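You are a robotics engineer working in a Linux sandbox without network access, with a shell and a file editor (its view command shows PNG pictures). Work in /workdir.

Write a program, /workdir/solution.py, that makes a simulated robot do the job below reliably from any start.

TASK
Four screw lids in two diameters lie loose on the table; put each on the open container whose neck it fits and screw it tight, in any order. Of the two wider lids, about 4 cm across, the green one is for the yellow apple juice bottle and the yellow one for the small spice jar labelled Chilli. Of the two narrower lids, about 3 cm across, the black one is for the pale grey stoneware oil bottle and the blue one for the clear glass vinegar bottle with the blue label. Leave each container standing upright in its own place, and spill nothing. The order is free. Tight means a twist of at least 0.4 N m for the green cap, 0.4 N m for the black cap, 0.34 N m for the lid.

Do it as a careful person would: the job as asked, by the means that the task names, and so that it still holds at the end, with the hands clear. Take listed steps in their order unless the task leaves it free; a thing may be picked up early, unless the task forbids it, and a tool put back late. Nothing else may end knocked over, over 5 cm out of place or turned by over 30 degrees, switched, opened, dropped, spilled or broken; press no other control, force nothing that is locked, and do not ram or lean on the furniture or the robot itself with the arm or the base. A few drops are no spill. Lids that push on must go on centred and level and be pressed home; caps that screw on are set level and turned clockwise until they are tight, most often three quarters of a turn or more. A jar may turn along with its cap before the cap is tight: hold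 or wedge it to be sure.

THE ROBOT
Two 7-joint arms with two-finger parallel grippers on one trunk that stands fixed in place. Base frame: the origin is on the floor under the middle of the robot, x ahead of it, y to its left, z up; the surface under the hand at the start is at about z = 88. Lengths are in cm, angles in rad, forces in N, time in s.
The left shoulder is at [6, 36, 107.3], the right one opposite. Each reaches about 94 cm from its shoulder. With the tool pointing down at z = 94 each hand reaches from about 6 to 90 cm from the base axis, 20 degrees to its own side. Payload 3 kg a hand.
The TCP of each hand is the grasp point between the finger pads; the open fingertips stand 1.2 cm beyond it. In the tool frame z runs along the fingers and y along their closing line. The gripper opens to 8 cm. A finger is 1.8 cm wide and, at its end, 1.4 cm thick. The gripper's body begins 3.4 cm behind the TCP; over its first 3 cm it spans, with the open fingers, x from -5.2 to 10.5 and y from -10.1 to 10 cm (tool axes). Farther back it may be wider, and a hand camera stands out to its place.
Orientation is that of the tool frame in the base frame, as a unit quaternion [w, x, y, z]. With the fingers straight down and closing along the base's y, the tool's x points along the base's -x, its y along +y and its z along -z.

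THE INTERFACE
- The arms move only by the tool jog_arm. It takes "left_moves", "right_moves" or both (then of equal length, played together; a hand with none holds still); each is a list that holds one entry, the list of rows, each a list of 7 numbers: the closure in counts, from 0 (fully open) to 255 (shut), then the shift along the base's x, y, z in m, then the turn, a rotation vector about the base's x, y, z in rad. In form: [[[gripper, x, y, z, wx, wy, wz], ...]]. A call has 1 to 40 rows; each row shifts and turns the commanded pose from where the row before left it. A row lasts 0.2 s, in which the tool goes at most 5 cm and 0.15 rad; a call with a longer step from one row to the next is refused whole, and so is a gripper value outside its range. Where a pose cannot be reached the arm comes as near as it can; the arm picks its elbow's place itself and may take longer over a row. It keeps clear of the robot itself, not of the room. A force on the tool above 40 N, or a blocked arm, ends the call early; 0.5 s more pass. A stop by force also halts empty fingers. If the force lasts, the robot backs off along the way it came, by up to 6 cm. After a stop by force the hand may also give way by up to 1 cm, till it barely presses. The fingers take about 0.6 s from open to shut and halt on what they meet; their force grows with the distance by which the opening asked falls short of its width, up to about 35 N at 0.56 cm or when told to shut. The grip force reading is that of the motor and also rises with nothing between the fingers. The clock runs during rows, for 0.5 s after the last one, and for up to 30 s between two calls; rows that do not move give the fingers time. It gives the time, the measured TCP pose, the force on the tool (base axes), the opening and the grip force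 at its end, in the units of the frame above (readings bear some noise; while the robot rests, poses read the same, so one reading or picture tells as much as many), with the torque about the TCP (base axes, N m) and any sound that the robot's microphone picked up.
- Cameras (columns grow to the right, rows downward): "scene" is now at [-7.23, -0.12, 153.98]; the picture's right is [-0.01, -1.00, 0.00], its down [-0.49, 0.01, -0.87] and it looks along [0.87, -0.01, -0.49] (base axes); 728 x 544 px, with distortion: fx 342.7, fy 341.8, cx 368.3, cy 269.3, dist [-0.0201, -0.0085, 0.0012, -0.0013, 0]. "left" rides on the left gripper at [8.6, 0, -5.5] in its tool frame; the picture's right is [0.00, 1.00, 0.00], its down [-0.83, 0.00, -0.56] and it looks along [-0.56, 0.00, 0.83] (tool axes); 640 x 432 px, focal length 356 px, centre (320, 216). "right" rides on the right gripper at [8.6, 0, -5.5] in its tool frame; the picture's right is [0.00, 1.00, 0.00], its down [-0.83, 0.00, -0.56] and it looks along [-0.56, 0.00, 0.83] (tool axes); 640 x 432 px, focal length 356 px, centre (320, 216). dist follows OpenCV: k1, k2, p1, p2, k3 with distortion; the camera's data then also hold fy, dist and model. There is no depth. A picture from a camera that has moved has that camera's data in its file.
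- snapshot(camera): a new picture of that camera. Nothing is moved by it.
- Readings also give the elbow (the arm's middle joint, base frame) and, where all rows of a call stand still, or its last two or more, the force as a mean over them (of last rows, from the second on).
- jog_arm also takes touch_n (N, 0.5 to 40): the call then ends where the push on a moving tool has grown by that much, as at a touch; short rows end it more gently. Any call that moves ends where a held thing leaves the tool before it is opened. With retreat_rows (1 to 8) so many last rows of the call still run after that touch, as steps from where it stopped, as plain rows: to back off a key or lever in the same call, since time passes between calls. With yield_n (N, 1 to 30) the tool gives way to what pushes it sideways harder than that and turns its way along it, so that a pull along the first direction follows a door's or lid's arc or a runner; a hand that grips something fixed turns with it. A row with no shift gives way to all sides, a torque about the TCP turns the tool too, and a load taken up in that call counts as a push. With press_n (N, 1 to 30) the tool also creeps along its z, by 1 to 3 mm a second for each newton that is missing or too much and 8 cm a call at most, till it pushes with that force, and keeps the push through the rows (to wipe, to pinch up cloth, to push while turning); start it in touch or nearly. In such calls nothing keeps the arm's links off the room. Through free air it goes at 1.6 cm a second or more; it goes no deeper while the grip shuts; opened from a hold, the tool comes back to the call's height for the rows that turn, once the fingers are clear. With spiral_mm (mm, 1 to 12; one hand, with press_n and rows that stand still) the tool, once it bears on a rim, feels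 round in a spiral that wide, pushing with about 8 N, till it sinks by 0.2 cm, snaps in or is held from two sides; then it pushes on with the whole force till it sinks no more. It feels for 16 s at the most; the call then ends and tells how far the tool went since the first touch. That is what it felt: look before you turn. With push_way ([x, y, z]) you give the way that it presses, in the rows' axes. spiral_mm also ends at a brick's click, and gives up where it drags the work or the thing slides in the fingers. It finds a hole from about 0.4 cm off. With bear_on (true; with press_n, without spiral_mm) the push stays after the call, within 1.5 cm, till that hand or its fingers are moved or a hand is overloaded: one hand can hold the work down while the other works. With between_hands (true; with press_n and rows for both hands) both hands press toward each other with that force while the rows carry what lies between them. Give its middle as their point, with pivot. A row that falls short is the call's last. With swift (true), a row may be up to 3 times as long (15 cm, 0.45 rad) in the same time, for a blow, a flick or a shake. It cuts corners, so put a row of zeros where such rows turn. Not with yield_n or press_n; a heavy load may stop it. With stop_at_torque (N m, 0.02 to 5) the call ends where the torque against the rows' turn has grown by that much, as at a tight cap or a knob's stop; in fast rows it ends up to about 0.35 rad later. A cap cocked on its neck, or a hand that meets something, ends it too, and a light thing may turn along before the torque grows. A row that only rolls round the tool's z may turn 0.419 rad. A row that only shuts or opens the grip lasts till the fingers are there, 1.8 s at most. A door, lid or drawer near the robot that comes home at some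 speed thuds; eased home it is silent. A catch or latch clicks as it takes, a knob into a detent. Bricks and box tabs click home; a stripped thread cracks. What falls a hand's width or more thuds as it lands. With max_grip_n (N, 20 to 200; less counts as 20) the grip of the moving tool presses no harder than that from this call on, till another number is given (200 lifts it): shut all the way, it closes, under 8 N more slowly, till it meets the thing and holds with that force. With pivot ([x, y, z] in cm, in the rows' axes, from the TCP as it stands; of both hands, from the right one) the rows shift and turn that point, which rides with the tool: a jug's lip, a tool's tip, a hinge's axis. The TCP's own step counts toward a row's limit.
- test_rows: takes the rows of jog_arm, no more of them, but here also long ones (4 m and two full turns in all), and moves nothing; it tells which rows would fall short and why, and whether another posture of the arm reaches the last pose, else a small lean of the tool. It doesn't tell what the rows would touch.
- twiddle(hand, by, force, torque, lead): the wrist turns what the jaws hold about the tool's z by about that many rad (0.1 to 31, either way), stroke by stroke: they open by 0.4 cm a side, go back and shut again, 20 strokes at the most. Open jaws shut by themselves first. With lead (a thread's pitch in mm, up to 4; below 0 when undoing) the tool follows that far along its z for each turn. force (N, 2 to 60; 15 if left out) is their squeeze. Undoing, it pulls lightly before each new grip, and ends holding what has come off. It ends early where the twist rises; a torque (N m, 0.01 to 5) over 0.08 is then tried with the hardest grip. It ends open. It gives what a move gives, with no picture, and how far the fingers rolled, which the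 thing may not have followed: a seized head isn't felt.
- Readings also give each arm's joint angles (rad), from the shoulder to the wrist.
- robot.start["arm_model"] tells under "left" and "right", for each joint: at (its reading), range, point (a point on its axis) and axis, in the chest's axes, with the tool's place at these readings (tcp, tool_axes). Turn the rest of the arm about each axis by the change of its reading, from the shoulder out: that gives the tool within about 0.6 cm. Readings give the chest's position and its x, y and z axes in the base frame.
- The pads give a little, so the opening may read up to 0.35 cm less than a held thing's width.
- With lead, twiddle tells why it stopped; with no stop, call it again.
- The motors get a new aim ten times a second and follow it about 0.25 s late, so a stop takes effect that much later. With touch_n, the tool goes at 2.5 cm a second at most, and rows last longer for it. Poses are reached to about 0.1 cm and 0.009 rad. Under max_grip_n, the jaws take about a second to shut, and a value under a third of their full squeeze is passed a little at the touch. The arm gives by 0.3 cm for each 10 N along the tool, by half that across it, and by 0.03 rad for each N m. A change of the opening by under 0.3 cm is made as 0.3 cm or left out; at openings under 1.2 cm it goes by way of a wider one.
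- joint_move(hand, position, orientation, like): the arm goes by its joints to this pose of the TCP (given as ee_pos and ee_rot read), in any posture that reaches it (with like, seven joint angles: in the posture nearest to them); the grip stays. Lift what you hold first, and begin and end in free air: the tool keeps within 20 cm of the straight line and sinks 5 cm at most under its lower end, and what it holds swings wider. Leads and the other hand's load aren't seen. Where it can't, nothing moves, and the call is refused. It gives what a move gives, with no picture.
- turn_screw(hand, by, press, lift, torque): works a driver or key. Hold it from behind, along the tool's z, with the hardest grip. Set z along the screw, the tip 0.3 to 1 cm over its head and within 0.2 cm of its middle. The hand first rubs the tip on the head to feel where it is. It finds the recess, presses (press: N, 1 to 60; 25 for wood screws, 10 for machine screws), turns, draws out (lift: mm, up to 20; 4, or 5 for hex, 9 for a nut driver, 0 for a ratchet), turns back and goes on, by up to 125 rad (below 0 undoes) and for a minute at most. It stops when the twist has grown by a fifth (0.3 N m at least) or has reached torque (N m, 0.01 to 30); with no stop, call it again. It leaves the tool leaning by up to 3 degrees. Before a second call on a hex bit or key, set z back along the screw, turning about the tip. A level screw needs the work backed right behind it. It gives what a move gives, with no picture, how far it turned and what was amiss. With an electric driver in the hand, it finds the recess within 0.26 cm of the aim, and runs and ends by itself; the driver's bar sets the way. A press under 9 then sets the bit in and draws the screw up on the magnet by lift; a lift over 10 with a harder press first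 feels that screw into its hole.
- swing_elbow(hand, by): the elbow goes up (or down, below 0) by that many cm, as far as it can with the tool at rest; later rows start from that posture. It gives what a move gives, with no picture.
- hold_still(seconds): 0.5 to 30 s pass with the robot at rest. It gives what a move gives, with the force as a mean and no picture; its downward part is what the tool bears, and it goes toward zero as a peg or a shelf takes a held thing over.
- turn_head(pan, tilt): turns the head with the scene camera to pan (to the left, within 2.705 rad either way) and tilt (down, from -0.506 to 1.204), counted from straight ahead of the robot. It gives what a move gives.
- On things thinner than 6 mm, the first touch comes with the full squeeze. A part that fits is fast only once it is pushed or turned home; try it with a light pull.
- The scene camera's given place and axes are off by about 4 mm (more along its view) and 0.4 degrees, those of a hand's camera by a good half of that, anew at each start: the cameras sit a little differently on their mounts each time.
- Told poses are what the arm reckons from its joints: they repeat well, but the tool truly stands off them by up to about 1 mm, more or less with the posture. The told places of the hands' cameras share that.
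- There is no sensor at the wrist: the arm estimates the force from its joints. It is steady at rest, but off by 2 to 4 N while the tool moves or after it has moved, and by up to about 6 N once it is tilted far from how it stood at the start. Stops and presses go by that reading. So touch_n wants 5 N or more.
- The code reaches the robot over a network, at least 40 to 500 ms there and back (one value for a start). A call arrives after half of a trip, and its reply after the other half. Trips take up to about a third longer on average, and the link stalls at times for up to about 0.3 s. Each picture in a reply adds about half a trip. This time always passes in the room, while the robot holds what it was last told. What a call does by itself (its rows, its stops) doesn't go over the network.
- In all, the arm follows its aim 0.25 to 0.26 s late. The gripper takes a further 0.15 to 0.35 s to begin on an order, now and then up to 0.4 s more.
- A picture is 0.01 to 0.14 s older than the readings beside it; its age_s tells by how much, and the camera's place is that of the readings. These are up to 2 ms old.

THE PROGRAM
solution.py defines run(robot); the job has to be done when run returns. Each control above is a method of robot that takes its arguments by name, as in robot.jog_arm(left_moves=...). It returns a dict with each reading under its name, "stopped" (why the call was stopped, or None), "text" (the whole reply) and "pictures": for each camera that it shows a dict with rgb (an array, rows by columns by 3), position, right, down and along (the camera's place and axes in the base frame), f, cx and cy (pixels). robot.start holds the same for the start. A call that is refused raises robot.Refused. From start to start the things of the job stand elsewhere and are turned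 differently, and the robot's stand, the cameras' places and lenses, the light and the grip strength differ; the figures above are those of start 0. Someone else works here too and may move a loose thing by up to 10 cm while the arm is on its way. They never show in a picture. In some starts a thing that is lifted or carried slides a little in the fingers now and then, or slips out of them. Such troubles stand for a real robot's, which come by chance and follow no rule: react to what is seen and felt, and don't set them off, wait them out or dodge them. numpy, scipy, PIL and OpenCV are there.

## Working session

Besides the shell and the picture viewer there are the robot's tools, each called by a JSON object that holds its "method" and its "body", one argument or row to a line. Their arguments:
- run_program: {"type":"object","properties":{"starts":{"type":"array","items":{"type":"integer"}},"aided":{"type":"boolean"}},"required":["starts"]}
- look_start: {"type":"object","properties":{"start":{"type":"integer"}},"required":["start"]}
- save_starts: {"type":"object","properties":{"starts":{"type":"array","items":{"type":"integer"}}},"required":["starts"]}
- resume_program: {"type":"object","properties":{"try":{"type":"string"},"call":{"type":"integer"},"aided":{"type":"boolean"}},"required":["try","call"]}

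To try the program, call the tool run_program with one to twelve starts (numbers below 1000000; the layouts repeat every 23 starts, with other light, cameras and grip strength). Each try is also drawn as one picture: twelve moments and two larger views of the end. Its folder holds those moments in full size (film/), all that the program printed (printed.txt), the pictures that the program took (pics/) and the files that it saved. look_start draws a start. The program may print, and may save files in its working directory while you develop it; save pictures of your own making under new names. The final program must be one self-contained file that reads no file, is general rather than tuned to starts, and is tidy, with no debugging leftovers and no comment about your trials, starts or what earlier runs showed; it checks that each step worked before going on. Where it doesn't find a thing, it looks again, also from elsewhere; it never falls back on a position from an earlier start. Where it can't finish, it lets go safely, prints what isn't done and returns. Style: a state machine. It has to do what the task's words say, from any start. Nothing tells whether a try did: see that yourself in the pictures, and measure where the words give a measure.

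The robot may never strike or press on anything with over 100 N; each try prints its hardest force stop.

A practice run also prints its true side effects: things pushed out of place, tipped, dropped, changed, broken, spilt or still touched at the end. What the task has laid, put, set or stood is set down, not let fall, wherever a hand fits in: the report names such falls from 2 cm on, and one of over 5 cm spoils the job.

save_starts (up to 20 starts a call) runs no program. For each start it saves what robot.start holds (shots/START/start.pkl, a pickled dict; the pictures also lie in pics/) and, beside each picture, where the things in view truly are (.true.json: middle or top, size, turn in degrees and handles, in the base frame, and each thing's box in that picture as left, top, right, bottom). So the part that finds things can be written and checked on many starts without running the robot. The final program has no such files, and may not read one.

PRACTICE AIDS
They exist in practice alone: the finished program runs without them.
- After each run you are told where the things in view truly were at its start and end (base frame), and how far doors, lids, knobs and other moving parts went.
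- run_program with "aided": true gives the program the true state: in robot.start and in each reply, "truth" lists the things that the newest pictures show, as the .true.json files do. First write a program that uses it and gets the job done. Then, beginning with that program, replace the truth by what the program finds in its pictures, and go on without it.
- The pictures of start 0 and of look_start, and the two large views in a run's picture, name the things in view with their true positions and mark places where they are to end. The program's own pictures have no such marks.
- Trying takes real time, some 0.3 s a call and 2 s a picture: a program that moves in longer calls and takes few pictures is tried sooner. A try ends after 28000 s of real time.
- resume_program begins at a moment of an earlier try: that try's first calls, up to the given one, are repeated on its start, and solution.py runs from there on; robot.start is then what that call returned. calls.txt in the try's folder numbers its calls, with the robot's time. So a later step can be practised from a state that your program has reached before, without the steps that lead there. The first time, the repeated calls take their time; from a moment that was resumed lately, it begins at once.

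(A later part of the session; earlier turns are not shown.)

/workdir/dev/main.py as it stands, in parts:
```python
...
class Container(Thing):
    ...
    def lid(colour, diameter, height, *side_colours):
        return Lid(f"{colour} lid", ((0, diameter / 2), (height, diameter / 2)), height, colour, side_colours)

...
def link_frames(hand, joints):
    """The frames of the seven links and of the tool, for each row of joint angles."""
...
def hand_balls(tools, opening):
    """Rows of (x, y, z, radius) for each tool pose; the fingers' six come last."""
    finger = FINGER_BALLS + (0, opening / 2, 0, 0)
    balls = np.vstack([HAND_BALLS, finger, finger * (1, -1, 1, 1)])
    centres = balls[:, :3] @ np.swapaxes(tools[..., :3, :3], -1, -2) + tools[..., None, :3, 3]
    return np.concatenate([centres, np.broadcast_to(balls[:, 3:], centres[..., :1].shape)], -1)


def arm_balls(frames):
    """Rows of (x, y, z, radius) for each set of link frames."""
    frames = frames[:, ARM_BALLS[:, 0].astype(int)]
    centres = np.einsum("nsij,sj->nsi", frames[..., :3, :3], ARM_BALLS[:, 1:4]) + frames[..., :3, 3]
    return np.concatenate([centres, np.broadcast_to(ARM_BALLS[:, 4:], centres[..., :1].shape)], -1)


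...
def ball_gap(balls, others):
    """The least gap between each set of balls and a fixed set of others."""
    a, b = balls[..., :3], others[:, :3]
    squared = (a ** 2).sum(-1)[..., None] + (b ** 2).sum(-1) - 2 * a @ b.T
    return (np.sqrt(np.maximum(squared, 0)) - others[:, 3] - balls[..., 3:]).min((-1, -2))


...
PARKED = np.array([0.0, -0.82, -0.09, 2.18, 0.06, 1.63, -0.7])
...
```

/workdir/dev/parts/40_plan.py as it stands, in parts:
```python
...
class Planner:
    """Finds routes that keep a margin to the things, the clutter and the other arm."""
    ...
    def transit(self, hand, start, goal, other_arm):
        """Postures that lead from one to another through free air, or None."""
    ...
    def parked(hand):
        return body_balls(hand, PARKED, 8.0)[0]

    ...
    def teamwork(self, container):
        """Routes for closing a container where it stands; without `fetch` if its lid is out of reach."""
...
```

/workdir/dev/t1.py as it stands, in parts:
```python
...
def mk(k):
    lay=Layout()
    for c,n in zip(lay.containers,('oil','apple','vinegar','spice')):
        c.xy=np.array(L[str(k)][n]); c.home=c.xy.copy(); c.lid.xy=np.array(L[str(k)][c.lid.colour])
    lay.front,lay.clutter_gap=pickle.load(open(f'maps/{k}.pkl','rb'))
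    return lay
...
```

```bash
cd /workdir/dev; cat parts/40_plan.py
```

```text
# ---------------------------------------------------------------- planning

HIGH = TABLE + 32           # an overhead hand passes over everything at this height
MARGINS = (1.4, 0.9)        # the gap that a plan keeps, and what it may settle for
CLUTTER_HEIGHT = 8.0
CARRY_LIFT = 0.9
STAND_OFF = 7.2             # the holding hand comes down this far short of its container
THREAD_DEPTH = 1.25         # a tight lid sits this much lower than one that lies on the rim
STROKE = 1.1                # a lid is turned this far between two grips
SCREW_LEANS = (0.0, 0.26)
PICK_LEANS = (0.0, 0.26, -0.26, 0.52, -0.52, -0.78)
YAW_STEP = np.pi / 12
GRID_X, GRID_Y = np.arange(20, 101, 1.0), np.arange(-80, 81, 1.0)
GRID = np.stack(np.meshgrid(GRID_X, GRID_Y, indexing="ij"), -1)
PARKED = np.array([0.0, -0.82, -0.09, 2.18, 0.06, 1.63, -0.7])
LOOKOUTS = np.array([[0.02, -0.46, 0.24, 1.93, 0.11, 1.66, 0.15],
                     [0.0, -0.3, -0.27, 1.85, 0.07, 1.6, -1.66]])


def bearing(start, goal):
    return np.arctan2(goal[1] - start[1], goal[0] - start[0])


def direction(heading):
    return np.array([np.cos(heading), np.sin(heading)])


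def fan(count):
    """0, 1, -1, 2, -2 ... steps of yaw."""
    return YAW_STEP * np.array(sorted(range(-count, count + 1), key=abs))


def fingertip_drop(lean):
    return 1.25 * np.cos(lean) + 0.9 * abs(np.sin(lean))


def grip_height(thing, lean):
    """The tool's z for taking a thing from above."""
    depth = thing.height - 0.3 if isinstance(thing, Lid) else 1.3
    return TABLE + thing.top[0] - depth + fingertip_drop(lean)


def rim_height(container, lean):
    """The tool's z when the lid in its fingers lies on the container's rim."""
    return grip_height(container.lid, lean) + container.height


def pick_opening(thing):
    return thing.top[1] + 2.0


class Layout:
    """Where the job's things stand and what else covers the table."""

    def __init__(self):
        self.containers = make_containers()
        self.lids = [container.lid for container in self.containers]
        self.clutter_gap = np.full(GRID.shape[:2], 99.0)
        self.front = GRID_X[-1]

    @property
    def things(self):
        """All that is known to stand on the table."""
        return [thing for thing in self.containers + self.lids if thing.xy is not None]

    def clutter_distance(self, points):
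        cells = np.rint(points[..., :2] - GRID[0, 0]).astype(int)
        cells = np.clip(cells, 0, np.array(GRID.shape[:2]) - 1)
        return self.clutter_gap[cells[..., 0], cells[..., 1]]

    def gap(self, balls, ignore):
        """The least gap between each set of balls and the things or the clutter."""
        rows = np.array([(0, 0, 0, 0)] + [row for thing in self.things if thing is not ignore
                                          for row in thing.cylinders()])
        x, y, z = (balls[..., i, None] for i in range(3))
        aside = np.maximum(np.hypot(x - rows[:, 0], y - rows[:, 1]) - rows[:, 2], 0)
        gaps = np.hypot(aside, np.maximum(z - rows[:, 3], 0)).min(-1)
        above = np.maximum(balls[..., 2] - TABLE - CLUTTER_HEIGHT, 0)
        gaps = np.minimum(gaps, np.hypot(self.clutter_distance(balls), above))
        return (gaps - balls[..., 3]).min(-1)

    def room(self, thing, points):
        """How much bare table would be left around a thing that stood at each point."""
        gaps = np.minimum(self.clutter_distance(points), points[..., 0] - self.front + 1)
        for other in self.things:
            if other is not thing:
                for place in (other.xy, other.xy if other.home is None else other.home):
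                    gaps = np.minimum(gaps, np.linalg.norm(points - place, axis=-1) - other.radius)
        return gaps - thing.radius

    def free_spots(self, thing, room):
        """Places with that much room for a thing, the nearest first."""
        spots = GRID[::3, ::3].reshape(-1, 2)
        spots = spots[self.room(thing, spots) > room]
        return spots[np.argsort(np.linalg.norm(spots - thing.xy, axis=1))]


@dataclass
class Route:
    """A hand's way from its parked posture: by the joints to `entry`, then along `poses`."""
    hand: str
    target: Thing
    entry: np.ndarray
    poses: list
    end: np.ndarray
    lean: float


@dataclass
class Teamwork:
    """The routes on which one hand holds a container and the other screws its lid on."""
    hold: Route
    screw: Route
    fetch: Route = None


class Planner:
    """Finds routes that keep a margin to the things, the clutter and the other arm."""

    def __init__(self, layout, margin):
        self.layout, self.margin = layout, margin

    def route(self, hand, poses, opening, target, lean=0.0, other_arm=None):
        """The route along these poses in the best posture, or None."""
        if other_arm is None:
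            other_arm = self.parked(OTHER[hand])
        dense = interpolate(poses)
        balls = hand_balls(dense[::-1], opening)
        for part in (balls[:1], balls):
            if min(self.layout.gap(part, target).min(), ball_gap(part, other_arm).min()) < self.margin:
                return None
        entries = postures(hand, poses[0])
        entries = entries[::len(entries) // 40 + 1]
        joints, ease = entries, np.full(len(entries), 0.6)
        for tool in dense:
            if not len(joints):
                return None
            joints, reached = follow(hand, joints, tool)
            spare = self.arm_gap(hand, joints, other_arm) - self.margin - 1
            ease = np.minimum(ease, np.minimum(joint_margin(joints) - 0.15, spare / 6))
            keep = reached & (ease > 0)
            entries, joints, ease = entries[keep], joints[keep], ease[keep]
        travel = np.linalg.norm(entries - PARKED, axis=1)
        for i in np.argsort(0.15 * travel - ease)[:3]:
            if self.transit(hand, PARKED, entries[i], other_arm):
                return Route(hand, target, entries[i], poses, joints[i], lean)
        return None

    def arm_gap(self, hand, joints, other_arm):
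        balls = arm_balls(link_frames(hand, joints))
        trunk = np.hypot(np.maximum(balls[..., 0] + 10, 0), balls[..., 1]) - 12
        table = np.hypot(np.maximum(self.layout.front - 2 - balls[..., 0], 0),
                         np.maximum(balls[..., 2] - TABLE, 0))
        gaps = (np.minimum(trunk, table) - balls[..., 3]).min(-1)
        return np.minimum.reduce([gaps, self.layout.gap(balls, None), ball_gap(balls, other_arm)])

    def transit(self, hand, start, goal, other_arm):
        """Postures that lead from one to another through free air, or None."""
        detours = np.random.default_rng(0).normal(0, 0.45, (40, 7))
        detours = detours[np.argsort(np.linalg.norm(detours, axis=1))]
        for middle in (start + goal) / 2 + np.vstack([np.zeros(7), detours]):
            joints = np.linspace([start, goal], middle, 8)[1:].reshape(-1, 7)
            balls = hand_balls(link_frames(hand, joints)[:, 7], 8.0)
            if joint_margin(middle) < 0.15 or balls[..., 2].min() < HIGH - 7:
                continue
            gap = min(ball_gap(balls, other_arm).min(), self.arm_gap(hand, joints, other_arm).min())
            if gap > self.margin + 1:
                return [start, middle, goal]
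        return None

    @staticmethod
    def hands_by_distance(xy):
        return sorted(HANDS, key=lambda hand: np.linalg.norm(xy - shoulder(hand)))

    def picks(self, thing, hand, lean):
        """Poses for taking a thing from above, as far as the hand fits there."""
        yaws = bearing(thing.xy, shoulder(hand)) + fan(11)
        tools = np.array([overhead(thing.xy, grip_height(thing, lean), yaw, lean) for yaw in yaws])
        return tools[self.layout.gap(hand_balls(tools, pick_opening(thing)), thing) > self.margin]

    def fetch(self, thing, hand, lean):
        for tool in self.picks(thing, hand, lean):
            route = self.route(hand, [raised(tool, HIGH), tool], pick_opening(thing), thing, lean)
            if route:
                return route
        return None

    def ways(self, thing, spot):
        """Ways over the bare table from where a thing stands: straight, or round one corner."""
        start = thing.xy
        corners = GRID[::3, ::3].reshape(-1, 2)
        length = np.linalg.norm(corners - start, axis=1) + np.linalg.norm(corners - spot, axis=1)
        corners = corners[np.argsort(length)[:200]]
        parts = np.linspace(0, 1, 25)[:, None, None]
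        least = min(self.margin, *(self.layout.room(thing, np.array([start, spot])) - 0.1))
        straight = self.layout.room(thing, start + parts * (spot - start)).min()
        bent = np.minimum(self.layout.room(thing, start + parts * (corners - start)),
                          self.layout.room(thing, spot + parts * (corners - spot))).min(0)
        ways = [[start, corner, spot] for corner in corners[bent > least][:40:8]]
        return [[start, spot]] * int(straight > least) + ways

    def carry(self, thing, spot):
        """A route that takes a thing from above and moves it to a spot, just off the table."""
        ways = self.ways(thing, spot)
        for lean, hand, way in product(PICK_LEANS, self.hands_by_distance((thing.xy + spot) / 2), ways):
            for tool in self.picks(thing, hand, lean):
                low = [shifted(tool, [*(xy - thing.xy), 0]) for xy in way]
                poses = [raised(tool, HIGH), *low, raised(low[-1], HIGH)]
                route = self.route(hand, poses, pick_opening(thing), thing, lean)
                if route and self.transit(hand, route.end, PARKED, self.parked(OTHER[hand])):
                    return route
        return None

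    @staticmethod
    def parked(hand):
        return body_balls(hand, PARKED, 8.0)[0]

    def holds(self, container, hand):
        """Routes on which a hand comes down beside a container and takes it from the side."""
        for offset in np.roll(fan(5)[1:], -2):
            heading = bearing(shoulder(hand), container.xy) + offset
            tool = sideways(container.xy - 0.4 * direction(heading), TABLE + container.hold_height, heading)
            beside = shifted(tool, -STAND_OFF * tool[:3, 2])
            route = self.route(hand, [raised(beside, HIGH + 2), beside, tool], 8.0, container)
            if route:
                yield route

    def screw(self, container, hold, lean):
        """A route for the other hand: down onto the neck and through one clockwise stroke."""
        hand = OTHER[hold.hand]
        holder = body_balls(hold.hand, hold.end, 2 * container.radius)[0]
        z = rim_height(container, lean) - THREAD_DEPTH
        heading = bearing((0, 0), hold.poses[-1][:2, 2])
        for yaw in heading + fan(12):
            first, last = (overhead(container.xy, z, yaw + side * STROKE / 2, lean) for side in (1, -1))
            route = self.route(hand, [raised(first, HIGH), first, last], pick_opening(container.lid),
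                               container, lean, holder)
            if route:
                return route
        return None

    def teamwork(self, container):
        """Routes for closing a container where it stands; without `fetch` if its lid is out of reach."""
        fetch = cache(lambda hand, lean: self.fetch(container.lid, hand, lean))
        found = None
        for holder in self.hands_by_distance(container.xy):
            for hold, lean in product(self.holds(container, holder), SCREW_LEANS):
                if found and not fetch(OTHER[holder], lean):
                    continue
                screw = self.screw(container, hold, lean)
                if screw:
                    found = Teamwork(hold, screw, fetch(OTHER[holder], lean))
                    if found.fetch:
                        return found
        return found

    def carry_to_suit(self, thing, spots, suits):
        """A route that carries a thing to the first of these spots that suits, or None."""
        here = thing.xy
        for spot in spots:
            if not self.ways(thing, spot):
                continue
            thing.xy = spot
            suitable = suits()
            thing.xy = here
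            route = self.carry(thing, spot) if suitable else None
            if route:
                return route
        return None

    def make_way(self, container, teamwork):
        """A route that moves something so that the container can be closed afterwards, or None."""
        lid = container.lid
        if not teamwork:
            spots = [spot for spot in self.layout.free_spots(container, 2.5)
                     if max(np.linalg.norm(spot - shoulder(hand)) for hand in HANDS) < 80]
            return self.carry_to_suit(container, spots[:40], lambda: self.teamwork(container))

        def lid_in_reach():
            return self.fetch(lid, teamwork.screw.hand, teamwork.screw.lean)

        if any(len(self.picks(lid, "left", lean)) for lean in PICK_LEANS):
            route = self.carry_to_suit(lid, self.layout.free_spots(lid, 3.5)[:60], lid_in_reach)
            if route:
                return route
        blocker = min((other for other in self.layout.containers if other.xy is not None),
                      key=lambda other: np.linalg.norm(other.xy - lid.xy))
        spots = [spot for spot in self.layout.free_spots(blocker, 2.5)
                 if np.linalg.norm(spot - lid.xy) > np.linalg.norm(blocker.xy - lid.xy) + 4]
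        return self.carry_to_suit(blocker, spots[:20], lambda: True)


def next_step(layout, containers):
    """The teamwork that closes one of these containers, else a route that makes way for it, or None."""
    planners = [Planner(layout, margin) for margin in MARGINS]
    options = []
    for planner, container in product(planners, containers):
        teamwork = planner.teamwork(container)
        if teamwork and teamwork.fetch:
            return teamwork
        options.append((planner, container, teamwork))
    for planner, container, teamwork in sorted(options, key=lambda option: option[2] is None):
        route = planner.make_way(container, teamwork)
        if route:
            return route
    return None
```

```bash
cd /workdir/dev; cat parts/50_see.py parts/60_arms.py
```

```text
# ---------------------------------------------------------------- seeing

# Ranges of hue (degrees), saturation and brightness (as a share of the table's).
COLOURS = {
    "wood": ((24, 38), (0.5, 0.95), (0.35, 1.5)),
    "table": ((26, 38), (0.5, 0.95), (0.6, 1.5)),
    "green": ((66, 105), (0.35, 1.1), (0.3, 1.5)),
    "black": ((-400, 400), (-1, 0.33), (-1, 0.7)),
    "dark": ((-400, 400), (-1, 9), (-1, 0.27)),
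    "yellow": ((38, 53), (0.5, 1.1), (0.8, 9)),
    "blue": ((205, 240), (0.25, 1.1), (0.3, 1.6)),
    "juice": ((43, 68), (0.2, 0.62), (0.6, 9)),
    "red": ((-12, 20), (0.55, 1.1), (0.3, 1.5)),
    "pale": ((-400, 400), (-1, 0.3), (0.75, 9)),
    "grey": ((-400, 400), (-1, 0.47), (0.35, 1.0)),
}
COLOUR_SOFTNESS = (5, 0.12, 0.15)


def ring(xy, radius, height, angles):
    """Points on level circles round upright axes; the arguments broadcast."""
    x, y = xy[..., :1] + radius * np.cos(angles), xy[..., 1:] + radius * np.sin(angles)
    return np.stack(np.broadcast_arrays(x, y, TABLE + height), -1)


class View:
    """A picture with its camera, its colour maps and the mask of what it shows unhidden."""

    def __init__(self, picture, robot_balls):
        self.camera = picture
        self.position = np.array(picture["position"])
        self.axes = np.array([picture["right"], picture["down"], picture["along"]])
        self.rgb = cv2.GaussianBlur(picture["rgb"].astype(np.float32) / 255, (0, 0), 0.8)
        hue, saturation, value = cv2.split(cv2.cvtColor(self.rgb, cv2.COLOR_RGB2HSV))
        wood = (abs(hue - 31) < 7) & (saturation > 0.5)
        brightness = np.percentile(value[wood], 60) if wood.sum() > 2000 else 0.6
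        self.channels = ((hue + 60) % 360 - 60, saturation, value / brightness)
        self.maps = {}
        self.clear = self.past(robot_balls)

    def past(self, balls):
        """The mask of the pixels whose rays miss all of these balls."""
        height, width = self.rgb.shape[:2]
        rows, columns = np.mgrid[2:height:4, 2:width:4]
        rays = np.dstack([columns - self.camera["cx"], rows - self.camera["cy"], 0 * rows + self.camera["f"]])
        rays = rays @ self.axes / np.linalg.norm(rays, axis=2, keepdims=True)
        centres = balls[:, :3] - self.position
        squared, radii = (centres ** 2).sum(1), balls[:, 3] + 0.3
        outside = squared > (radii + 1) ** 2
        missed = rays @ centres[outside].T < np.sqrt(squared[outside] - radii[outside] ** 2)
        return cv2.resize(missed.all(2).astype(np.float32), (width, height))

    def project(self, points):
        local = (points - self.position) @ self.axes.T
        x, y = np.clip(np.moveaxis(local[..., :2] / np.maximum(local[..., 2:], 1e-3), -1, 0), -2, 2)
        k1, k2, p1, p2, k3 = self.camera.get("dist", np.zeros(5))
        r2 = x * x + y * y
        gain = 1 + r2 * (k1 + r2 * (k2 + r2 * k3))
        x, y = x * gain + 2 * p1 * x * y + p2 * (r2 + 2 * x * x), y * gain + p1 * (r2 + 2 * y * y) + 2 * p2 * x * y
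        f = self.camera["f"]
        return np.stack([self.camera["cx"] + f * x, self.camera["cy"] + self.camera.get("fy", f) * y], -1)

    def colour(self, *names):
        """How well each pixel fits any of these colours, from 0 to 1."""
        for name in set(names) - set(self.maps):
            fits = [np.minimum(channel - low, high - channel) / softness + 0.5
                    for channel, (low, high), softness in zip(self.channels, COLOURS[name], COLOUR_SOFTNESS)]
            self.maps[name] = np.clip(np.min(fits, 0), 0, 1)
        return np.minimum(sum(self.maps[name] for name in names), 1)

    def sample(self, image, points):
        pixels = self.project(points).astype(np.float32)
        return cv2.remap(image, pixels, None, cv2.INTER_LINEAR, borderMode=cv2.BORDER_CONSTANT)

    def hide(self, thing):
        """Mask a thing, so that it is not taken for what lies behind it."""
        angles = np.linspace(0, 2 * np.pi, 24)
        circles = [self.project(ring(thing.xy, radius + 0.5, height, angles)) for height, radius in thing.profile]
        for pair in zip(circles, circles[1:]):
            cv2.fillConvexPoly(self.clear, cv2.convexHull(np.vstack(pair).astype(np.int32)), 0)

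    def outline(self, thing, places, count=7):
        """Angles and heights along a thing's outline as seen from here, for each place."""
        towards = self.position[:2] - places
        facing = np.arctan2(towards[:, 1:], towards[:, :1])
        edge = np.arccos(thing.radius / np.maximum(np.linalg.norm(towards, axis=1, keepdims=True), thing.radius))
        arc = np.linspace(-0.85, 0.85, count)
        side = np.arange(0.5, thing.level, 10 / count)
        angles = [facing + edge * arc, facing + np.pi + (np.pi - edge) * arc,
                  facing + edge + 0 * side, facing - edge + 0 * side]
        return np.hstack(angles), np.concatenate([0 * arc + 0.1, 0 * arc + thing.level, side, side])

    def evidence(self, thing, places, band):
        """For each place: how well the thing's top and outline fit, and how much of each is in sight."""
        top = np.concatenate([ring(places, share * thing.radius, thing.level, np.arange(count) * 2 * np.pi / count)
                              for share, count in ((0.25, 3), (0.65, 7))], 1)
        angles, heights = self.outline(thing, places)
        inner, outer = (ring(places, thing.radius + offset, heights, angles) for offset in (-band, band))
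        body = self.colour(thing.colour, *thing.side_colours)
        apart = 0.4 * (1 - self.sample(body, outer)) + 0.6 * self.sample(self.colour("wood"), outer)
        fits = (self.sample(self.colour(thing.colour), top), self.sample(body, inner) * apart)
        in_sight = (self.sample(self.clear, top), self.sample(self.clear, inner) * self.sample(self.clear, outer))
        return np.array([[(fit * seen).mean(1) for fit, seen in zip(fits, in_sight)],
                         [seen.mean(1) for seen in in_sight]])


def match(views, thing, places, band):
    """How well a thing at each place explains the views, from 0 to 1."""
    fit, in_sight = sum(view.evidence(thing, places, band) for view in views)
    return np.sqrt((fit / np.maximum(in_sight + 0.1, 0.7)).prod(0))


def around(xy, reach, step):
    offsets = np.arange(-reach, reach + step / 2, step)
    return xy + np.array(list(product(offsets, offsets)))


def search(views, thing, places):
    """The place that fits a thing best, and how well."""
    scores = match(views, thing, places, 0.7)
    found = []
    for _ in range(3):
        rough = places[scores.argmax()]
        scores[np.linalg.norm(places - rough, axis=1) < 3] = 0
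        near = around(rough, 1.2, 0.2)
        found.append((match(views, thing, near, 0.7).max(), near[match(views, thing, near, 0.4).argmax()]))
    score, xy = max(found, key=lambda pair: pair[0])
    return xy, score


def table_cells(views):
    """For each view and cell of the grid: whether it is in sight, and whether it shows the bare table."""
    points = np.dstack([GRID, np.full(GRID.shape[:2], TABLE)])
    seen = np.array([view.sample(view.clear, points) > 0.9 for view in views])
    return seen, seen & np.array([view.sample(view.colour("table"), points) > 0.5 for view in views])


def table_front(views):
    """The x of the table's front edge."""
    seen, bare = table_cells(views)
    share = (bare | ~seen).all(0)[:, abs(GRID_Y) < 45].mean(1)
    return GRID_X[np.argmax(ndimage.minimum_filter1d(share, 3, origin=-1) > 0.6)]


def clutter_gap(views, layout):
    """For each cell, the distance to the nearest one that something foreign to the job covers."""
    seen, bare = table_cells(views)
    covered = ~bare.any(0) & (GRID[..., 0] > layout.front + 2)
    for thing in layout.things:
        distance = np.linalg.norm(GRID - thing.xy, axis=-1)
        covered &= distance > thing.radius + np.where(seen.any(0), 2, thing.height)
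    return ndimage.distance_transform_edt(~ndimage.binary_opening(covered, np.ones((2, 2))))


def sharpen(views, thing, xy, reach=0.8):
    """Refine a place by fitting the thing's outline to the edges in the views."""
    for step, pixels in ((reach / 6, 3.0), (reach / 24, 1.5)):
        places = around(xy, 6 * step, step)
        total = 0
        for view in views:
            distance = np.linalg.norm(view.position - (*xy, TABLE + thing.level))
            band = max(pixels * distance / view.camera["f"], step)
            angles, heights = view.outline(thing, places, 15)
            inner, outer = (ring(places, thing.radius + offset, heights, angles) for offset in (-band, band))
            contrast = np.linalg.norm(view.sample(view.rgb, inner) - view.sample(view.rgb, outer), axis=-1)
            total += (np.tanh(contrast / 0.25) * view.sample(view.clear, outer)).mean(1)
        xy = places[total.argmax()]
    return xy


# ---------------------------------------------------------------- moving

ROWS_PER_CALL = 39
SLOW_STEP = 0.9             # per row, wherever the hand might meet something
TURN_STEP = 0.14


class Arms:
    """The robot's two arms, and the way back out for each."""

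    def __init__(self, robot):
        self.robot = robot
        self.reading = robot.start
        self.closure = dict.fromkeys(HANDS, 0)

    def call(self, control, **arguments):
        try:
            self.reading = getattr(self.robot, control)(**arguments)
        except self.robot.Refused as refusal:
            raise Setback(f"{control} was refused: {refusal}") from refusal
        return self.reading["stopped"]

    def read(self, hand, name):
        return np.array(self.reading[f"{hand}_{name}"])

    def tool(self, hand):
        w, x, y, z = self.read(hand, "ee_rot")
        return pose(self.read(hand, "ee_pos"), Rotation.from_quat([x, y, z, w]).as_matrix())

    def joints(self, hand):
        return self.read(hand, "joint angles")

    def width(self, hand):
        return float(self.read(hand, "grip_width"))

    def balls(self, hand):
        return body_balls(hand, self.joints(hand), self.width(hand))[0]

    def twist(self, hand, xy):
        """The torque on a hand about the upright axis through a point, in N m."""
        lever = (self.tool(hand)[:3, 3] - (*xy, TABLE)) / 100
        return (self.read(hand, "wrist_torque") + np.cross(lever, self.read(hand, "ft_force")))[2]

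    def jog(self, hand, shift=(0, 0, 0), turn=(0, 0, 0), rows=1, rest=1, **options):
        """Shift and turn the tool in equal rows, then rest; returns why it stopped early, if it did."""
        closure = self.closure[hand]
        row = [closure, *(np.divide(shift, 100 * rows).tolist()), *(np.divide(turn, rows).tolist())]
        moves = [row] * rows + [[closure, 0, 0, 0, 0, 0, 0]] * rest
        return self.call("jog_arm", **{f"{hand}_moves": [moves]}, **options)

    def move(self, hand, goal, step=SLOW_STEP, tolerance=0.15):
        """Take the tool straight to a pose."""
        for _ in range(4):
            shift, turn = difference(self.tool(hand), goal)
            distance, angle = np.linalg.norm(shift), np.linalg.norm(turn)
            if distance < tolerance and angle < tolerance / 8:
                return
            rows = int(max(distance / step, angle / TURN_STEP)) + 1
            part = min(1, ROWS_PER_CALL / rows)
            stopped = self.jog(hand, part * shift, part * turn, min(rows, ROWS_PER_CALL))
            if stopped:
                raise Setback(f"the {hand} hand was stopped: {stopped}")
        if np.linalg.norm(difference(self.tool(hand), goal)[0]) > tolerance + 0.3:
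            raise Setback(f"the {hand} hand fell short")

    def grip(self, hand, opening):
        """Set the fingers to an opening; returns the width that they come to."""
        self.closure[hand] = int(round(255 * (1 - min(opening, 8.0) / 8)))
        self.jog(hand, rest=2)
        return self.width(hand)

    def swing(self, hand, joints):
        """Go by the joints to a posture."""
        tool = link_frames(hand, joints)[0, 7]
        x, y, z, w = Rotation.from_matrix(tool[:3, :3]).as_quat().tolist()
        stopped = self.call("joint_move", hand=hand, position=tool[:3, 3].tolist(),
                            orientation=[w, x, y, z], like=joints.tolist())
        if stopped or abs(self.joints(hand) - joints).max() > 0.35:
            raise Setback(f"the {hand} arm did not reach its posture")

    def picture(self, camera):
        return self.robot.snapshot(camera=camera)["pictures"][camera]
```

```bash
cd /workdir/dev; cat parts/70_job.py; cat spy.py; cat ../solution.py; cat build.py
```

```text
# ---------------------------------------------------------------- the job

FOUND = 0.45                # the least match that counts as seeing a thing
LOOK_HEIGHT = 6.5           # a hand takes its last look from this far above its grip
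DRIFT = 1.2                 # a thing this far from its planned place calls for a new plan
LEAD = 0.055                # a lid sinks this far per rad
TIGHT = 0.58                # N m, well above what the task asks for
ENOUGH = 0.46               # N m, accepted where the fingers slip before that
LEAST_TURN = 3.0            # a lid that stops sooner sits cocked
MOST_SETBACKS = 14


class State(Enum):
    SURVEY = auto()
    CHOOSE = auto()
    CARRY = auto()
    FETCH = auto()
    HOLD = auto()
    SEAT = auto()
    SCREW = auto()
    RELEASE = auto()
    RECOVER = auto()
    DONE = auto()


class Job:
    """The state machine: each state is a method of the same name that returns the next state."""

    def __init__(self, robot):
        self.arms = Arms(robot)
        self.layout = Layout()
        self.step = None
        self.routes = dict.fromkeys(HANDS)
        self.held = dict.fromkeys(HANDS)
        self.lid_offset = np.zeros(3)
        self.setbacks = 0

    def run(self):
        state = State.SURVEY
        self.arms.call("turn_head", pan=0, tilt=0.8)
        while state is not State.DONE:
            try:
                state = getattr(self, state.name.lower())()
            except Setback as setback:
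                print(f"{state.name}: {setback}")
                self.setbacks += 1
                state = State.RECOVER if self.setbacks < MOST_SETBACKS else State.DONE
        self.report()

    def report(self):
        for container in self.layout.containers:
            if not container.tight:
                print(f"Not done: the {container.lid.name} is not tight on the {container.name}.")

    # -- looking

    def views(self, *cameras):
        balls = np.vstack([self.arms.balls(hand) for hand in HANDS])
        return [View(self.arms.picture(camera), balls) for camera in cameras]

    def locate(self, hand, thing):
        """A close look at a thing that should stand where the plan has it."""
        views = self.views(hand)
        xy, score = search(views, thing, around(thing.xy, 4, 0.5))
        if score < FOUND or np.linalg.norm(xy - thing.xy) > DRIFT + 0.6:
            raise Setback(f"the {thing.name} is no longer where it was")
        thing.xy = sharpen(views, thing, xy)
        return thing.xy

    def find_things(self, views):
        layout = self.layout
        layout.front = table_front(views)
        places = GRID[(GRID_X > layout.front) & (GRID_X < 85)][:, abs(GRID_Y) < 65].reshape(-1, 2)
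        loose = [container.lid for container in layout.containers if not container.capped]
        missing = []
        for thing in layout.containers + loose:
            xy, score = search(views, thing, places)
            thing.xy = sharpen(views, thing, xy) if score > FOUND else None
            if thing.xy is None:
                missing.append(thing)
                continue
            for view in views:
                view.hide(thing)
        layout.clutter_gap = clutter_gap(views, layout)
        return missing

    # -- getting in and out

    def transit(self, hand, goal):
        start = self.arms.joints(hand)
        postures = Planner(self.layout, 0.0).transit(hand, start, goal, self.arms.balls(OTHER[hand]))
        for joints in (postures or [start, goal])[1:]:
            if abs(joints - self.arms.joints(hand)).max() > 0.1:
                self.arms.swing(hand, joints)

    def enter(self, route):
        self.transit(route.hand, route.entry)
        self.routes[route.hand] = route

    def leave(self, hand):
        """Back away from whatever the hand is at, rise and park."""
        route, tool = self.routes[hand], self.arms.tool(hand)
        if route:
            top = route.poses[0]
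            if abs(top[2, 2]) < 0.5:
                self.arms.move(hand, shifted(tool, tool[:3, 2] * ((top[:3, 3] - tool[:3, 3]) @ tool[:3, 2])), tolerance=0.4)
                self.arms.move(hand, raised(top, tool[2, 3]), tolerance=0.4)
                tool = top
            self.arms.move(hand, raised(tool, top[2, 3]), step=1.5, tolerance=2.0)
            self.routes[hand] = None
        self.transit(hand, PARKED)

    def take(self, route):
        """Come down on a thing and grip it from above; returns the pose of the grip."""
        hand, thing, tool = route.hand, route.target, route.poses[1]
        self.arms.grip(hand, pick_opening(thing))
        self.enter(route)
        self.arms.move(hand, shifted(tool, (0, 0, LOOK_HEIGHT)), tolerance=0.4)
        tool = pose([*self.locate(hand, thing), tool[2, 3]], tool[:3, :3])
        self.arms.move(hand, shifted(tool, (0, 0, 2.5)))
        self.arms.move(hand, tool, step=0.6)
        self.held[hand] = thing
        self.arms.grip(hand, 0)
        self.check_grip(hand)
        return tool

    def check_grip(self, hand, diameter=None):
        thing = self.held[hand]
        if abs(self.arms.width(hand) + 0.12 - (diameter or thing.top[1])) > 0.45:
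            self.held[hand] = None
            raise Setback(f"the {thing.name} is not in the {hand} hand's grip")

    def let_go(self, hand, opening):
        self.arms.grip(hand, opening)
        self.held[hand] = None

    # -- the states

    def survey(self):
        for hand in HANDS:
            self.leave(hand)
        missing = self.find_things(self.views("scene", *HANDS))
        for container in self.layout.containers:
            if container.home is None:
                container.home = container.xy
        return State.CHOOSE

    def choose(self):
        layout = self.layout
        open_ones = [container for container in layout.containers
                     if not container.capped and container.xy is not None and container.lid.xy is not None]
        away = [container for container in layout.containers
                if container.xy is not None and np.linalg.norm(container.xy - container.home) > 1.5]
        for container in away:
            if container.tight:
                self.step = Planner(layout, 1.4).carry(container, container.home) or Planner(layout, 0.9).carry(container, container.home)
                if self.step:
                    return State.CARRY
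        self.step = next_step(layout, open_ones)
        if self.step is None:
            return State.DONE
        return State.FETCH if isinstance(self.step, Teamwork) else State.CARRY

    def carry(self):
        route = self.step
        hand, thing = route.hand, route.target
        tool = self.take(route)
        lifted = shifted(tool, (0, 0, CARRY_LIFT))
        self.arms.move(hand, lifted, step=0.4)
        for waypoint in route.poses[2:-1]:
            self.check_grip(hand)
            self.arms.move(hand, raised(waypoint, lifted[2, 3]), step=0.7, tolerance=0.3)
        self.check_grip(hand)
        self.arms.move(hand, route.poses[-2], step=0.3)
        self.let_go(hand, pick_opening(thing))
        return State.SURVEY

    def fetch(self):
        route = self.step.fetch
        self.take(route)
        route.target.xy = None
        self.leave(route.hand)
        self.check_grip(route.hand)
        return State.HOLD

    def hold(self):
        route = self.step.hold
        hand, container = route.hand, route.target
        planned = container.xy
        self.arms.grip(hand, 8.0)
        self.enter(route)
        self.arms.move(hand, route.poses[1], tolerance=0.4)
        shift = (*(self.locate(hand, container) - planned), 0)
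        self.arms.move(hand, shifted(route.poses[1], shift))
        self.arms.move(hand, shifted(route.poses[2], shift), step=0.6)
        self.held[hand] = container
        self.arms.grip(hand, 0)
        self.check_grip(hand, 2 * container.radius)
        return State.SEAT

    def aim(self, hand, container):
        raise NotImplementedError

    def seat(self):
        route = self.step.screw
        hand, container = route.hand, route.target
        self.check_grip(hand)
        self.enter(route)
        rim = pose([*container.xy, rim_height(container, route.lean)], route.poses[1][:3, :3])
        self.arms.move(hand, shifted(rim, (0, 0, 3.5)))
        self.check_grip(hand)
        self.lid_offset, neck = self.aim(hand, container)
        rim = pose([*neck, rim[2, 3]] - self.lid_offset, rim[:3, :3])
        self.arms.move(hand, shifted(rim, (0, 0, 0.4)), step=0.5)
        for feel in ({"rest": 7, "press_n": 6}, {"rest": 2, "press_n": 8, "spiral_mm": 6}):
            self.arms.jog(hand, push_way=[0, 0, -1], **feel)
            self.check_grip(hand)
            print("sunk", rim[2, 3] - self.arms.tool(hand)[2, 3])
            if rim[2, 3] - self.arms.tool(hand)[2, 3] > 0.55:
                return State.SCREW
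        raise Setback(f"the {container.lid.name} did not sink onto the neck")

    def twist(self, axis, readings):
        """The torque between the two hands about an upright axis, as a mean of so many readings."""
        values = []
        for i in range(readings):
            if i:
                self.arms.call("hold_still", seconds=0.5)
            values.append(self.arms.twist(self.step.screw.hand, axis) - self.arms.twist(self.step.hold.hand, axis))
        return np.mean(values) / 2

    def regrip(self, hand, lid, tool):
        self.arms.grip(hand, pick_opening(lid))
        self.arms.move(hand, tool)
        self.arms.grip(hand, 0)
        self.check_grip(hand)

    def screw(self):
        hand, container = self.step.screw.hand, self.step.screw.target
        arms, lid = self.arms, container.lid
        seated = shifted(arms.tool(hand), self.lid_offset)
        axis = seated[:2, 3]
        slack = self.twist(axis, 4)
        container.capped = True
        turned = stroke = twist = 0.0
        snug = 0
        while twist < TIGHT and turned < 8 and snug < 12:
            if stroke > STROKE - 0.05:
                self.regrip(hand, lid, shifted(seated, (0, 0, -LEAD * min(turned, 4.5))))
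                stroke = 0.0
            before = arms.tool(hand)
            pivot = [*(axis - before[:2, 3]).tolist(), 0]
            if snug:
                stopped = arms.jog(hand, turn=(0, 0, -0.07), rows=2, pivot=pivot)
            else:
                angle = STROKE - stroke
                stopped = arms.jog(hand, (0, 0, -LEAD * angle), (0, 0, -angle), int(angle / 0.07) + 1,
                                   pivot=pivot, stop_at_torque=0.35)
            angle = -difference(before, arms.tool(hand))[1][2]
            turned, stroke = turned + angle, stroke + angle
            twist = self.twist(axis, 1) - slack
            if twist > 0.3:
                twist = self.twist(axis, 4) - slack
            snug = 0 if twist < 0.2 and not stopped and snug % 4 == 0 else snug + 1
            print(f"{turned:.2f}:{twist:.2f}{'s' if stopped else ''}", end=" ")
        print()
        container.tight = twist > ENOUGH and turned > LEAST_TURN
        self.let_go(hand, pick_opening(lid))
        arms.move(hand, raised(seated, arms.tool(hand)[2, 3]), tolerance=0.4)
        return State.RELEASE

    def release(self):
        self.leave(self.step.screw.hand)
        self.let_go(self.step.hold.hand, 8.0)
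        return State.SURVEY

    def recover(self):
        for hand in HANDS:
            print(hand, self.arms.tool(hand)[:3, 3], self.arms.width(hand))
        return State.DONE


def run(robot):
    Job(robot).run()
"""Development wrapper: logs every call, with truth if aided."""
import pickle,numpy as np,time,main
from main import *
from col import key
np.set_printoptions(precision=2,suppress=True,linewidth=250)
class Spy:
    def __init__(s,robot):
        s.r=robot; s.start=robot.start; s.Refused=robot.Refused; s.log=open('log.txt','w'); s.truth={}; s.n=0; s.h='left'; s.last=robot.start; s.job=None; s.tag=''; s.shots=[]; s.note(robot.start)
    def note(s,r):
        for t in r.get('truth',[]):
            k=key(t)
            if k:
                old=s.truth.get(k); s.truth[k]=t
                if old is None or np.abs(np.subtract(old['centre'],t['centre'])).max()>0.15 or abs(old['tilt']-t['tilt'])>1: s.log.write(f"      {k} {t['centre']} tilt {t['tilt']} yaw {t['yaw']}\n")
    def __getattr__(s,name):
        f=getattr(s.r,name)
        def g(**k):
            s.n+=1
            try: r=f(**k)
            except s.Refused as e: s.log.write(f'{s.n} {name} REFUSED {e}\n'); s.log.flush(); raise
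            if name=='snapshot':
                s.log.write(f"{s.n} snap {k['camera']} {s.tag}\n"); s.note(r)
                s.shots.append(dict(n=s.n,tag=s.tag,cam=k['camera'],pic={a:b for a,b in r['pictures'][k['camera']].items() if a!='rgb'},reading={a:b for a,b in s.last.items() if a not in('pictures','text','truth')},truth=dict(s.truth)))
                import cv2; cv2.imwrite(f'p{s.n:03d}.png',r['pictures'][k['camera']]['rgb'][...,::-1]); pickle.dump(s.shots,open('shots.pkl','wb'))
            else:
                s.last=r; h=s.h=k.get('hand') or ('left' if 'left_moves' in k else 'right' if 'right_moves' in k else s.h); m=k.get(h+'_moves'); o={a:b for a,b in k.items() if a not in(h+'_moves','hand','position','orientation','like','pivot','push_way')}
                d=f"g{m[0][0][0]} n{len(m[0])} d{(np.sum(m[0],0)[1:4]*100).round(2)} w{np.sum(m[0],0)[6]:.2f}" if m else ''
                x=''
                if s.job and s.job.held[OTHER[h]] is not None and isinstance(s.job.held[OTHER[h]],Container):
                    oh=OTHER[h]; x=f" | {r[oh+'_ee_pos']} F{r[oh+'_ft_force']} T{r[oh+'_wrist_torque'][2]}"
                snd=[v for a,v in r.items() if 'sound' in a and v]
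                s.log.write(f"{s.n} t{r['t']:.0f} {s.tag} {name[:5]} {h[0]} {d} {o or ''} -> {r[h+'_ee_pos']} F{r[h+'_ft_force']} T{r[h+'_wrist_torque'][2]} w{r[h+'_grip_width']}/{r[h+'_grasp_force']}{x} {snd or ''} {(r['stopped'] or '')[:70]} Q{np.round(r[h+'_joint angles'],1).tolist()}\n"); s.note(r)
            s.log.flush(); return r
        return g
def tkey(t): return t.colour if isinstance(t,Lid) else t.name.split()[0]
def tagged(cls):
    for st in State:
        n=st.name.lower()
        if hasattr(cls,n):
            def w(self,f=getattr(cls,n),n=n):
                self.arms.robot.tag=n; self.arms.robot.job=self; return f(self)
            setattr(cls,n,w)
    return cls
import sys; sys.path.insert(0,'/workdir/dev')
from spy import *
@tagged
class Aided(Job):
    def true(self,t): return np.array(self.arms.robot.truth[tkey(t)]['centre'])
    def locate(self,hand,thing):
        self.arms.robot.tag+=':'+tkey(thing)
        xy=super().locate(hand,thing); print('locate',thing.name,hand,xy-self.true(thing)[:2]); thing.xy=self.true(thing)[:2]; return thing.xy
    def aim(self,hand,c):
        self.arms.robot.tag+=':'+tkey(c); self.views(hand)
        off=self.true(c.lid)-self.arms.tool(hand)[:3,3]; print('offset',off,self.arms.robot.truth[tkey(c.lid)]['tilt']); off[2]=0
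        return off,self.true(c)[:2]
def run(robot): Aided(Spy(robot)).run()
import glob
src=''.join(open(p).read() for p in sorted(glob.glob('/workdir/dev/parts/*.py'))).rstrip()+'\n'
open('/workdir/dev/main.py','w').write(src)
```

```bash
cd /workdir; ls runs/012_start8 runs/012_start8/* | head -60; tail -n 12 runs/012_start8/log.txt | cut -c1-330; tail -5 runs/012_start8/calls.txt | cut -c1-400; cat dev/t8.py dev/t1.py dev/col.py | head -120
```

```text
runs/012_start8/calls.txt
runs/012_start8/film.png
runs/012_start8/log.txt
runs/012_start8/p006.png
runs/012_start8/p007.png
runs/012_start8/p008.png
runs/012_start8/p013.png
runs/012_start8/p024.png
runs/012_start8/p031.png
runs/012_start8/p081.png
runs/012_start8/p082.png
runs/012_start8/p083.png
runs/012_start8/p088.png
runs/012_start8/printed.txt
runs/012_start8/shots.pkl
runs/012_start8/solution.py

runs/012_start8:
calls.txt
film
film.png
log.txt
p006.png
p007.png
p008.png
p013.png
p024.png
p031.png
p081.png
p082.png
p083.png
p088.png
pics
printed.txt
shots.pkl
solution.py

runs/012_start8/film:
00_0s.png
01_8s.png
02_28s.png
03_40s.png
04_56s.png
05_91s.png
06_102s.png
07_122s.png
08_136s.png
09_153s.png
10_182s.png
11_199s.png

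runs/012_start8/pics:
000_left.json
000_left.png
000_right.json
000_right.png
000_scene.json
000_scene.png
007_scene.json
007_scene.png
89 t184 fetch:green jog_a l g64 n6 d[-0.03 -0.1  -3.98] w0.00  -> [49.95, 29.99, 91.95] F[-0.3, 0.1, -0.1] T-0.11 w6.01/0.0   Q[-0.0, -0.1, 0.1, 2.6, 0.0, 0.6, -0.0]
90 t186 fetch:green jog_a l g64 n6 d[ 0.05  0.01 -2.4 ] w0.00  -> [49.99, 29.98, 89.6] F[0.2, -0.7, -0.2] T0.1 w6.01/0.0   Q[-0.0, 0.0, 0.1, 2.6, -0.0, 0.5, 0.0]
91 t187 fetch:green jog_a l g255 n3 d[0. 0. 0.] w0.00  -> [49.99, 29.94, 89.58] F[-0.1, -0.4, -1.3] T-0.14 w3.85/37.2   Q[-0.0, 0.0, 0.1, 2.6, 0.0, 0.5, 0.0]
92 t192 fetch:green jog_a l g255 n22 d[ 0.    0.   30.42] w0.00  -> [50.0, 29.97, 120.02] F[0.4, 0.0, -0.4] T0.09 w3.85/36.9   Q[0.0, -0.4, 0.1, 2.1, 0.0, 1.4, -0.0]
      green [50.1, 30.0, 119.2] tilt 0 yaw -90.0
93 t194 fetch:green joint l   -> [43.72, 34.48, 126.92] F[-0.8, -0.3, -1.5] T0.14 w3.85/36.8   Q[0.0, -0.6, -0.0, 2.2, 0.0, 1.5, -0.4]
      green [43.8, 34.4, 126.1] tilt 5 yaw -104.0
94 t195 fetch:green joint l   -> [36.18, 38.21, 131.89] F[-0.5, 0.2, -0.6] T-0.11 w3.85/36.9   Q[0.0, -0.8, -0.1, 2.2, 0.1, 1.6, -0.7]
      green [36.3, 38.1, 131.1] tilt 11 yaw -119.0
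95 t196 hold jog_a r g0 n3 d[0. 0. 0.] w0.00  -> [36.14, -38.22, 131.87] F[1.1, 1.0, 1.2] T-0.06 w8.01/0.0   Q[0.0, -0.8, -0.1, 2.2, 0.0, 1.6, -0.7]
96 t199 hold joint r   -> [61.26, -11.66, 136.1] F[2.0, 1.1, 2.1] T-0.2 w8.01/0.0   Q[0.4, -0.1, 0.2, 1.7, -1.0, 1.2, -0.9]
97 joint_move REFUSED it found no way there; nothing moved
92 192.1 s jog_arm
93 193.5 s joint_move
94 194.7 s joint_move
95 196.5 s jog_arm
96 198.8 s joint_move
from t1 import *
for k in map(int,sys.argv[1:]):
    lay=mk(k); log=[]; t0=time.time()
    for it in range(25):
        todo=[c for c in lay.containers if not c.capped]
        st=next_step(lay,todo) if todo else None
        if isinstance(st,Teamwork):
            c=st.hold.target; c.capped=True; c.lid.xy=None; log.append(f'{c.name[:3].upper()}:{st.hold.hand[0]}')
        elif st:
            th=st.target; new=st.poses[-1][:2,3]; log.append(f"{th.name[:3]}{(new-th.xy).round()}{st.hand[0]}{st.lean}n{len(st.poses)-2}"); th.xy=new; continue
        elif todo: log.append('FAIL'); break
        for c in lay.containers:
            if c.capped and np.linalg.norm(c.xy-c.home)>0.1:
                r=Planner(lay,1.4).carry(c,c.home) or Planner(lay,0.9).carry(c,c.home); log.append('back' if r else 'noback')
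                if r: c.xy=c.home
        if not todo: break
    print(k,'%.0fs'%(time.time()-t0),' '.join(log),flush=True)
import glob,json,sys,time
from main import *
import pickle
np.set_printoptions(precision=2,suppress=True,linewidth=200)
L=json.load(open('layouts.json'))
def mk(k):
    lay=Layout()
    for c,n in zip(lay.containers,('oil','apple','vinegar','spice')):
        c.xy=np.array(L[str(k)][n]); c.home=c.xy.copy(); c.lid.xy=np.array(L[str(k)][c.lid.colour])
    lay.front,lay.clutter_gap=pickle.load(open(f'maps/{k}.pkl','rb'))
    return lay
def desc(r): 
    T=r.poses[1]; return f"{r.hand[0]} lean {r.lean} yaw {np.arctan2(T[1,1],T[0,1]):.1f}"
if __name__=='__main__':
  for k in map(int,sys.argv[1:]):
    lay=mk(k); out=''
    for c in lay.containers:
        log=[]; t1=time.time()
        for it in range(4):
            P=Planner(lay,1.5); tw=P.teamwork(c)
            if tw and tw.fetch:
                log.append(f"OK {tw.hold.hand[0]}{tw.screw.lean}"); c.capped=True; c.lid.xy=None; break
            th=c.lid if tw else c
            r=P.make_reachable(c.lid,tw.screw) if tw else P.make_workable(c)
            if not r: log.append('FAIL '+th.name); break
            new=r.poses[-1][:2,3]; log.append(f"{th.name[:3]}{(new-th.xy).round()}{r.hand[0]}{r.lean}n{len(r.poses)-2}"); th.xy=new
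        if np.linalg.norm(c.xy-c.home)>0.1:
            r=Planner(lay,1.5).carry(c,c.home); log.append('' if r else 'FAIL back'); c.xy=c.home
        out+=f" | {c.name[:3]} {time.time()-t1:.0f}s "+' '.join(log)
    print(k,out,flush=True)
import pickle,json,numpy as np,cv2,glob
def proj(c,P):
    d=np.array(P,float)-c['position']; z=d@c['along']; x=(d@c['right'])/z; y=(d@c['down'])/z
    if 'dist' in c:
        k1,k2,p1,p2,k3=c['dist']; r=x*x+y*y; g=1+k1*r+k2*r*r+k3*r**3
        x,y=x*g+2*p1*x*y+p2*(r+2*x*x),y*g+p1*(r+2*y*y)+2*p2*x*y
    return np.stack([c['cx']+c['f']*x,c['cy']+c.get('fy',c['f'])*y],-1)
def key(t):
    n=t['name']
    if n=='lid': return 'yellow' if t['size'][0]>3.5 else 'blue'
    return {'apple juice bottle':'apple','stoneware oil bottle':'oil','condiment bottle':'vinegar','spice jar':'spice','green cap':'green','black cap':'black'}.get(n)
if __name__=='__main__':
    lay={}
    for s in range(40):
        for c in ('scene','left','right'):
            for t in json.load(open(f'shots/{s}/pics/000_{c}.true.json'))['things']:
                if key(t): lay.setdefault(s%23,{})[key(t)]=t['centre'][:2]
    for k,v in lay.items():
        g=[(v[n][0],v[n][1]-o) for n,o in (('green',20),('black',5),('yellow',-9),('blue',-23)) if n in v][0]
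        for n,o in (('green',20),('black',5),('yellow',-9),('blue',-23)): v.setdefault(n,[g[0],g[1]+o])
    json.dump(lay,open('dev/layouts.json','w'))
    rows={}
    for s in range(40):
        d=pickle.load(open(f'shots/{s}/start.pkl','rb'))
        for cn,c in d['pictures'].items():
            im=cv2.GaussianBlur(c['rgb'],(3,3),0); hsv=cv2.cvtColor(im.astype('f4')/255,cv2.COLOR_RGB2HSV)
            m=(hsv[...,0]>15)&(hsv[...,0]<45)&(hsv[...,1]>0.4)&(hsv[...,2]>0.3)
            wood=np.median(hsv[m],0); rows.setdefault('wood',[]).append([*wood,1])
            for n,h in (('green',1.6),('black',1.6),('yellow',1.8),('blue',1.8),('apple',12.5),('oil',9),('spice',7),('vinegar',12)):
                u=proj(c,[*lay[s%23][n],88+h])
                if 5<u[0]<im.shape[1]-5 and 5<u[1]<(im.shape[0]-5 if cn=='scene' else 305):
                    p=hsv[int(u[1]),int(u[0])]; rows.setdefault(n,[]).append([*p,p[2]/wood[2]])
    np.set_printoptions(precision=2,suppress=True,linewidth=200)
    for n,r in rows.items():
        r=np.array(r); print(n,len(r)); 
        for i,l in enumerate('HSVv'): print('   ',l,np.percentile(r[:,i],[0,3,10,50,90,97,100]))
    print([round(pickle.load(open(f'shots/{s}/start.pkl','rb'))['left_grasp_force'],1) for s in range(10)])
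```

```bash
cd /workdir/dev; export OMP_NUM_THREADS=1 OPENBLAS_NUM_THREADS=1; cat > t9.py <<'E'
from t1 import *
lay=mk(8); c=lay.containers[1]; print(c.xy,c.lid.xy)
lay.containers[0].capped=True; lay.containers[0].lid.xy=None
P=Planner(lay,1.4); tw=P.teamwork(c); h=tw.hold; print(h.hand,h.entry,h.poses[0])
oa=P.parked('left'); ps=P.transit('right',PARKED,h.entry,oa); print(np.array(ps))
for a,b in zip(ps,ps[1:]):
    J=np.linspace(a,b,9); F=link_frames('right',J)
    print(np.c_[F[:,7,:3,3],ball_gap(hand_balls(F[:,7],8.),oa),ball_gap(arm_balls(F),oa)])
E
python3 t9.py
```

```text
[46.2 46.2] [50. 30.]
right [ 1.03  0.59 -0.05  1.28  1.96  0.71  1.11] [[ -0.     1.    -0.07  46.72]
 [  0.     0.07   1.    38.62]
 [  1.     0.    -0.   122.  ]
 [  0.     0.     0.     1.  ]]
[[ 0.   -0.82 -0.09  2.18  0.06  1.63 -0.7 ]
 [ 0.52 -0.12 -0.07  1.73  1.01  1.17  0.21]
 [ 1.03  0.59 -0.05  1.28  1.96  0.71  1.11]]
[[ 36.14 -38.2  131.87  58.43  49.53]
 [ 39.64 -33.83 132.9   54.97  50.52]
 [ 42.76 -29.17 133.92  51.32  50.96]
 [ 45.49 -24.31 134.9   47.89  49.43]
 [ 47.84 -19.31 135.79  44.75  47.71]
 [ 49.82 -14.2  136.54  41.65  45.8 ]
 [ 51.44  -9.05 137.1   38.97  43.68]
 [ 52.7   -3.89 137.41  36.44  41.38]
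 [ 53.6    1.27 137.42  33.46  38.88]]
[[ 53.6    1.27 137.42  33.46  38.88]
 [ 54.16   6.38 137.08  29.94  36.23]
 [ 54.35  11.42 136.34  26.61  33.46]
 [ 54.16  16.38 135.17  23.19  30.62]
 [ 53.58  21.22 133.53  18.9   27.81]
 [ 52.57  25.91 131.4   15.34  23.83]
 [ 51.11  30.41 128.76  12.11  19.6 ]
 [ 49.17  34.66 125.63   8.96  15.64]
 [ 46.72  38.62 122.     7.69  12.37]]
```

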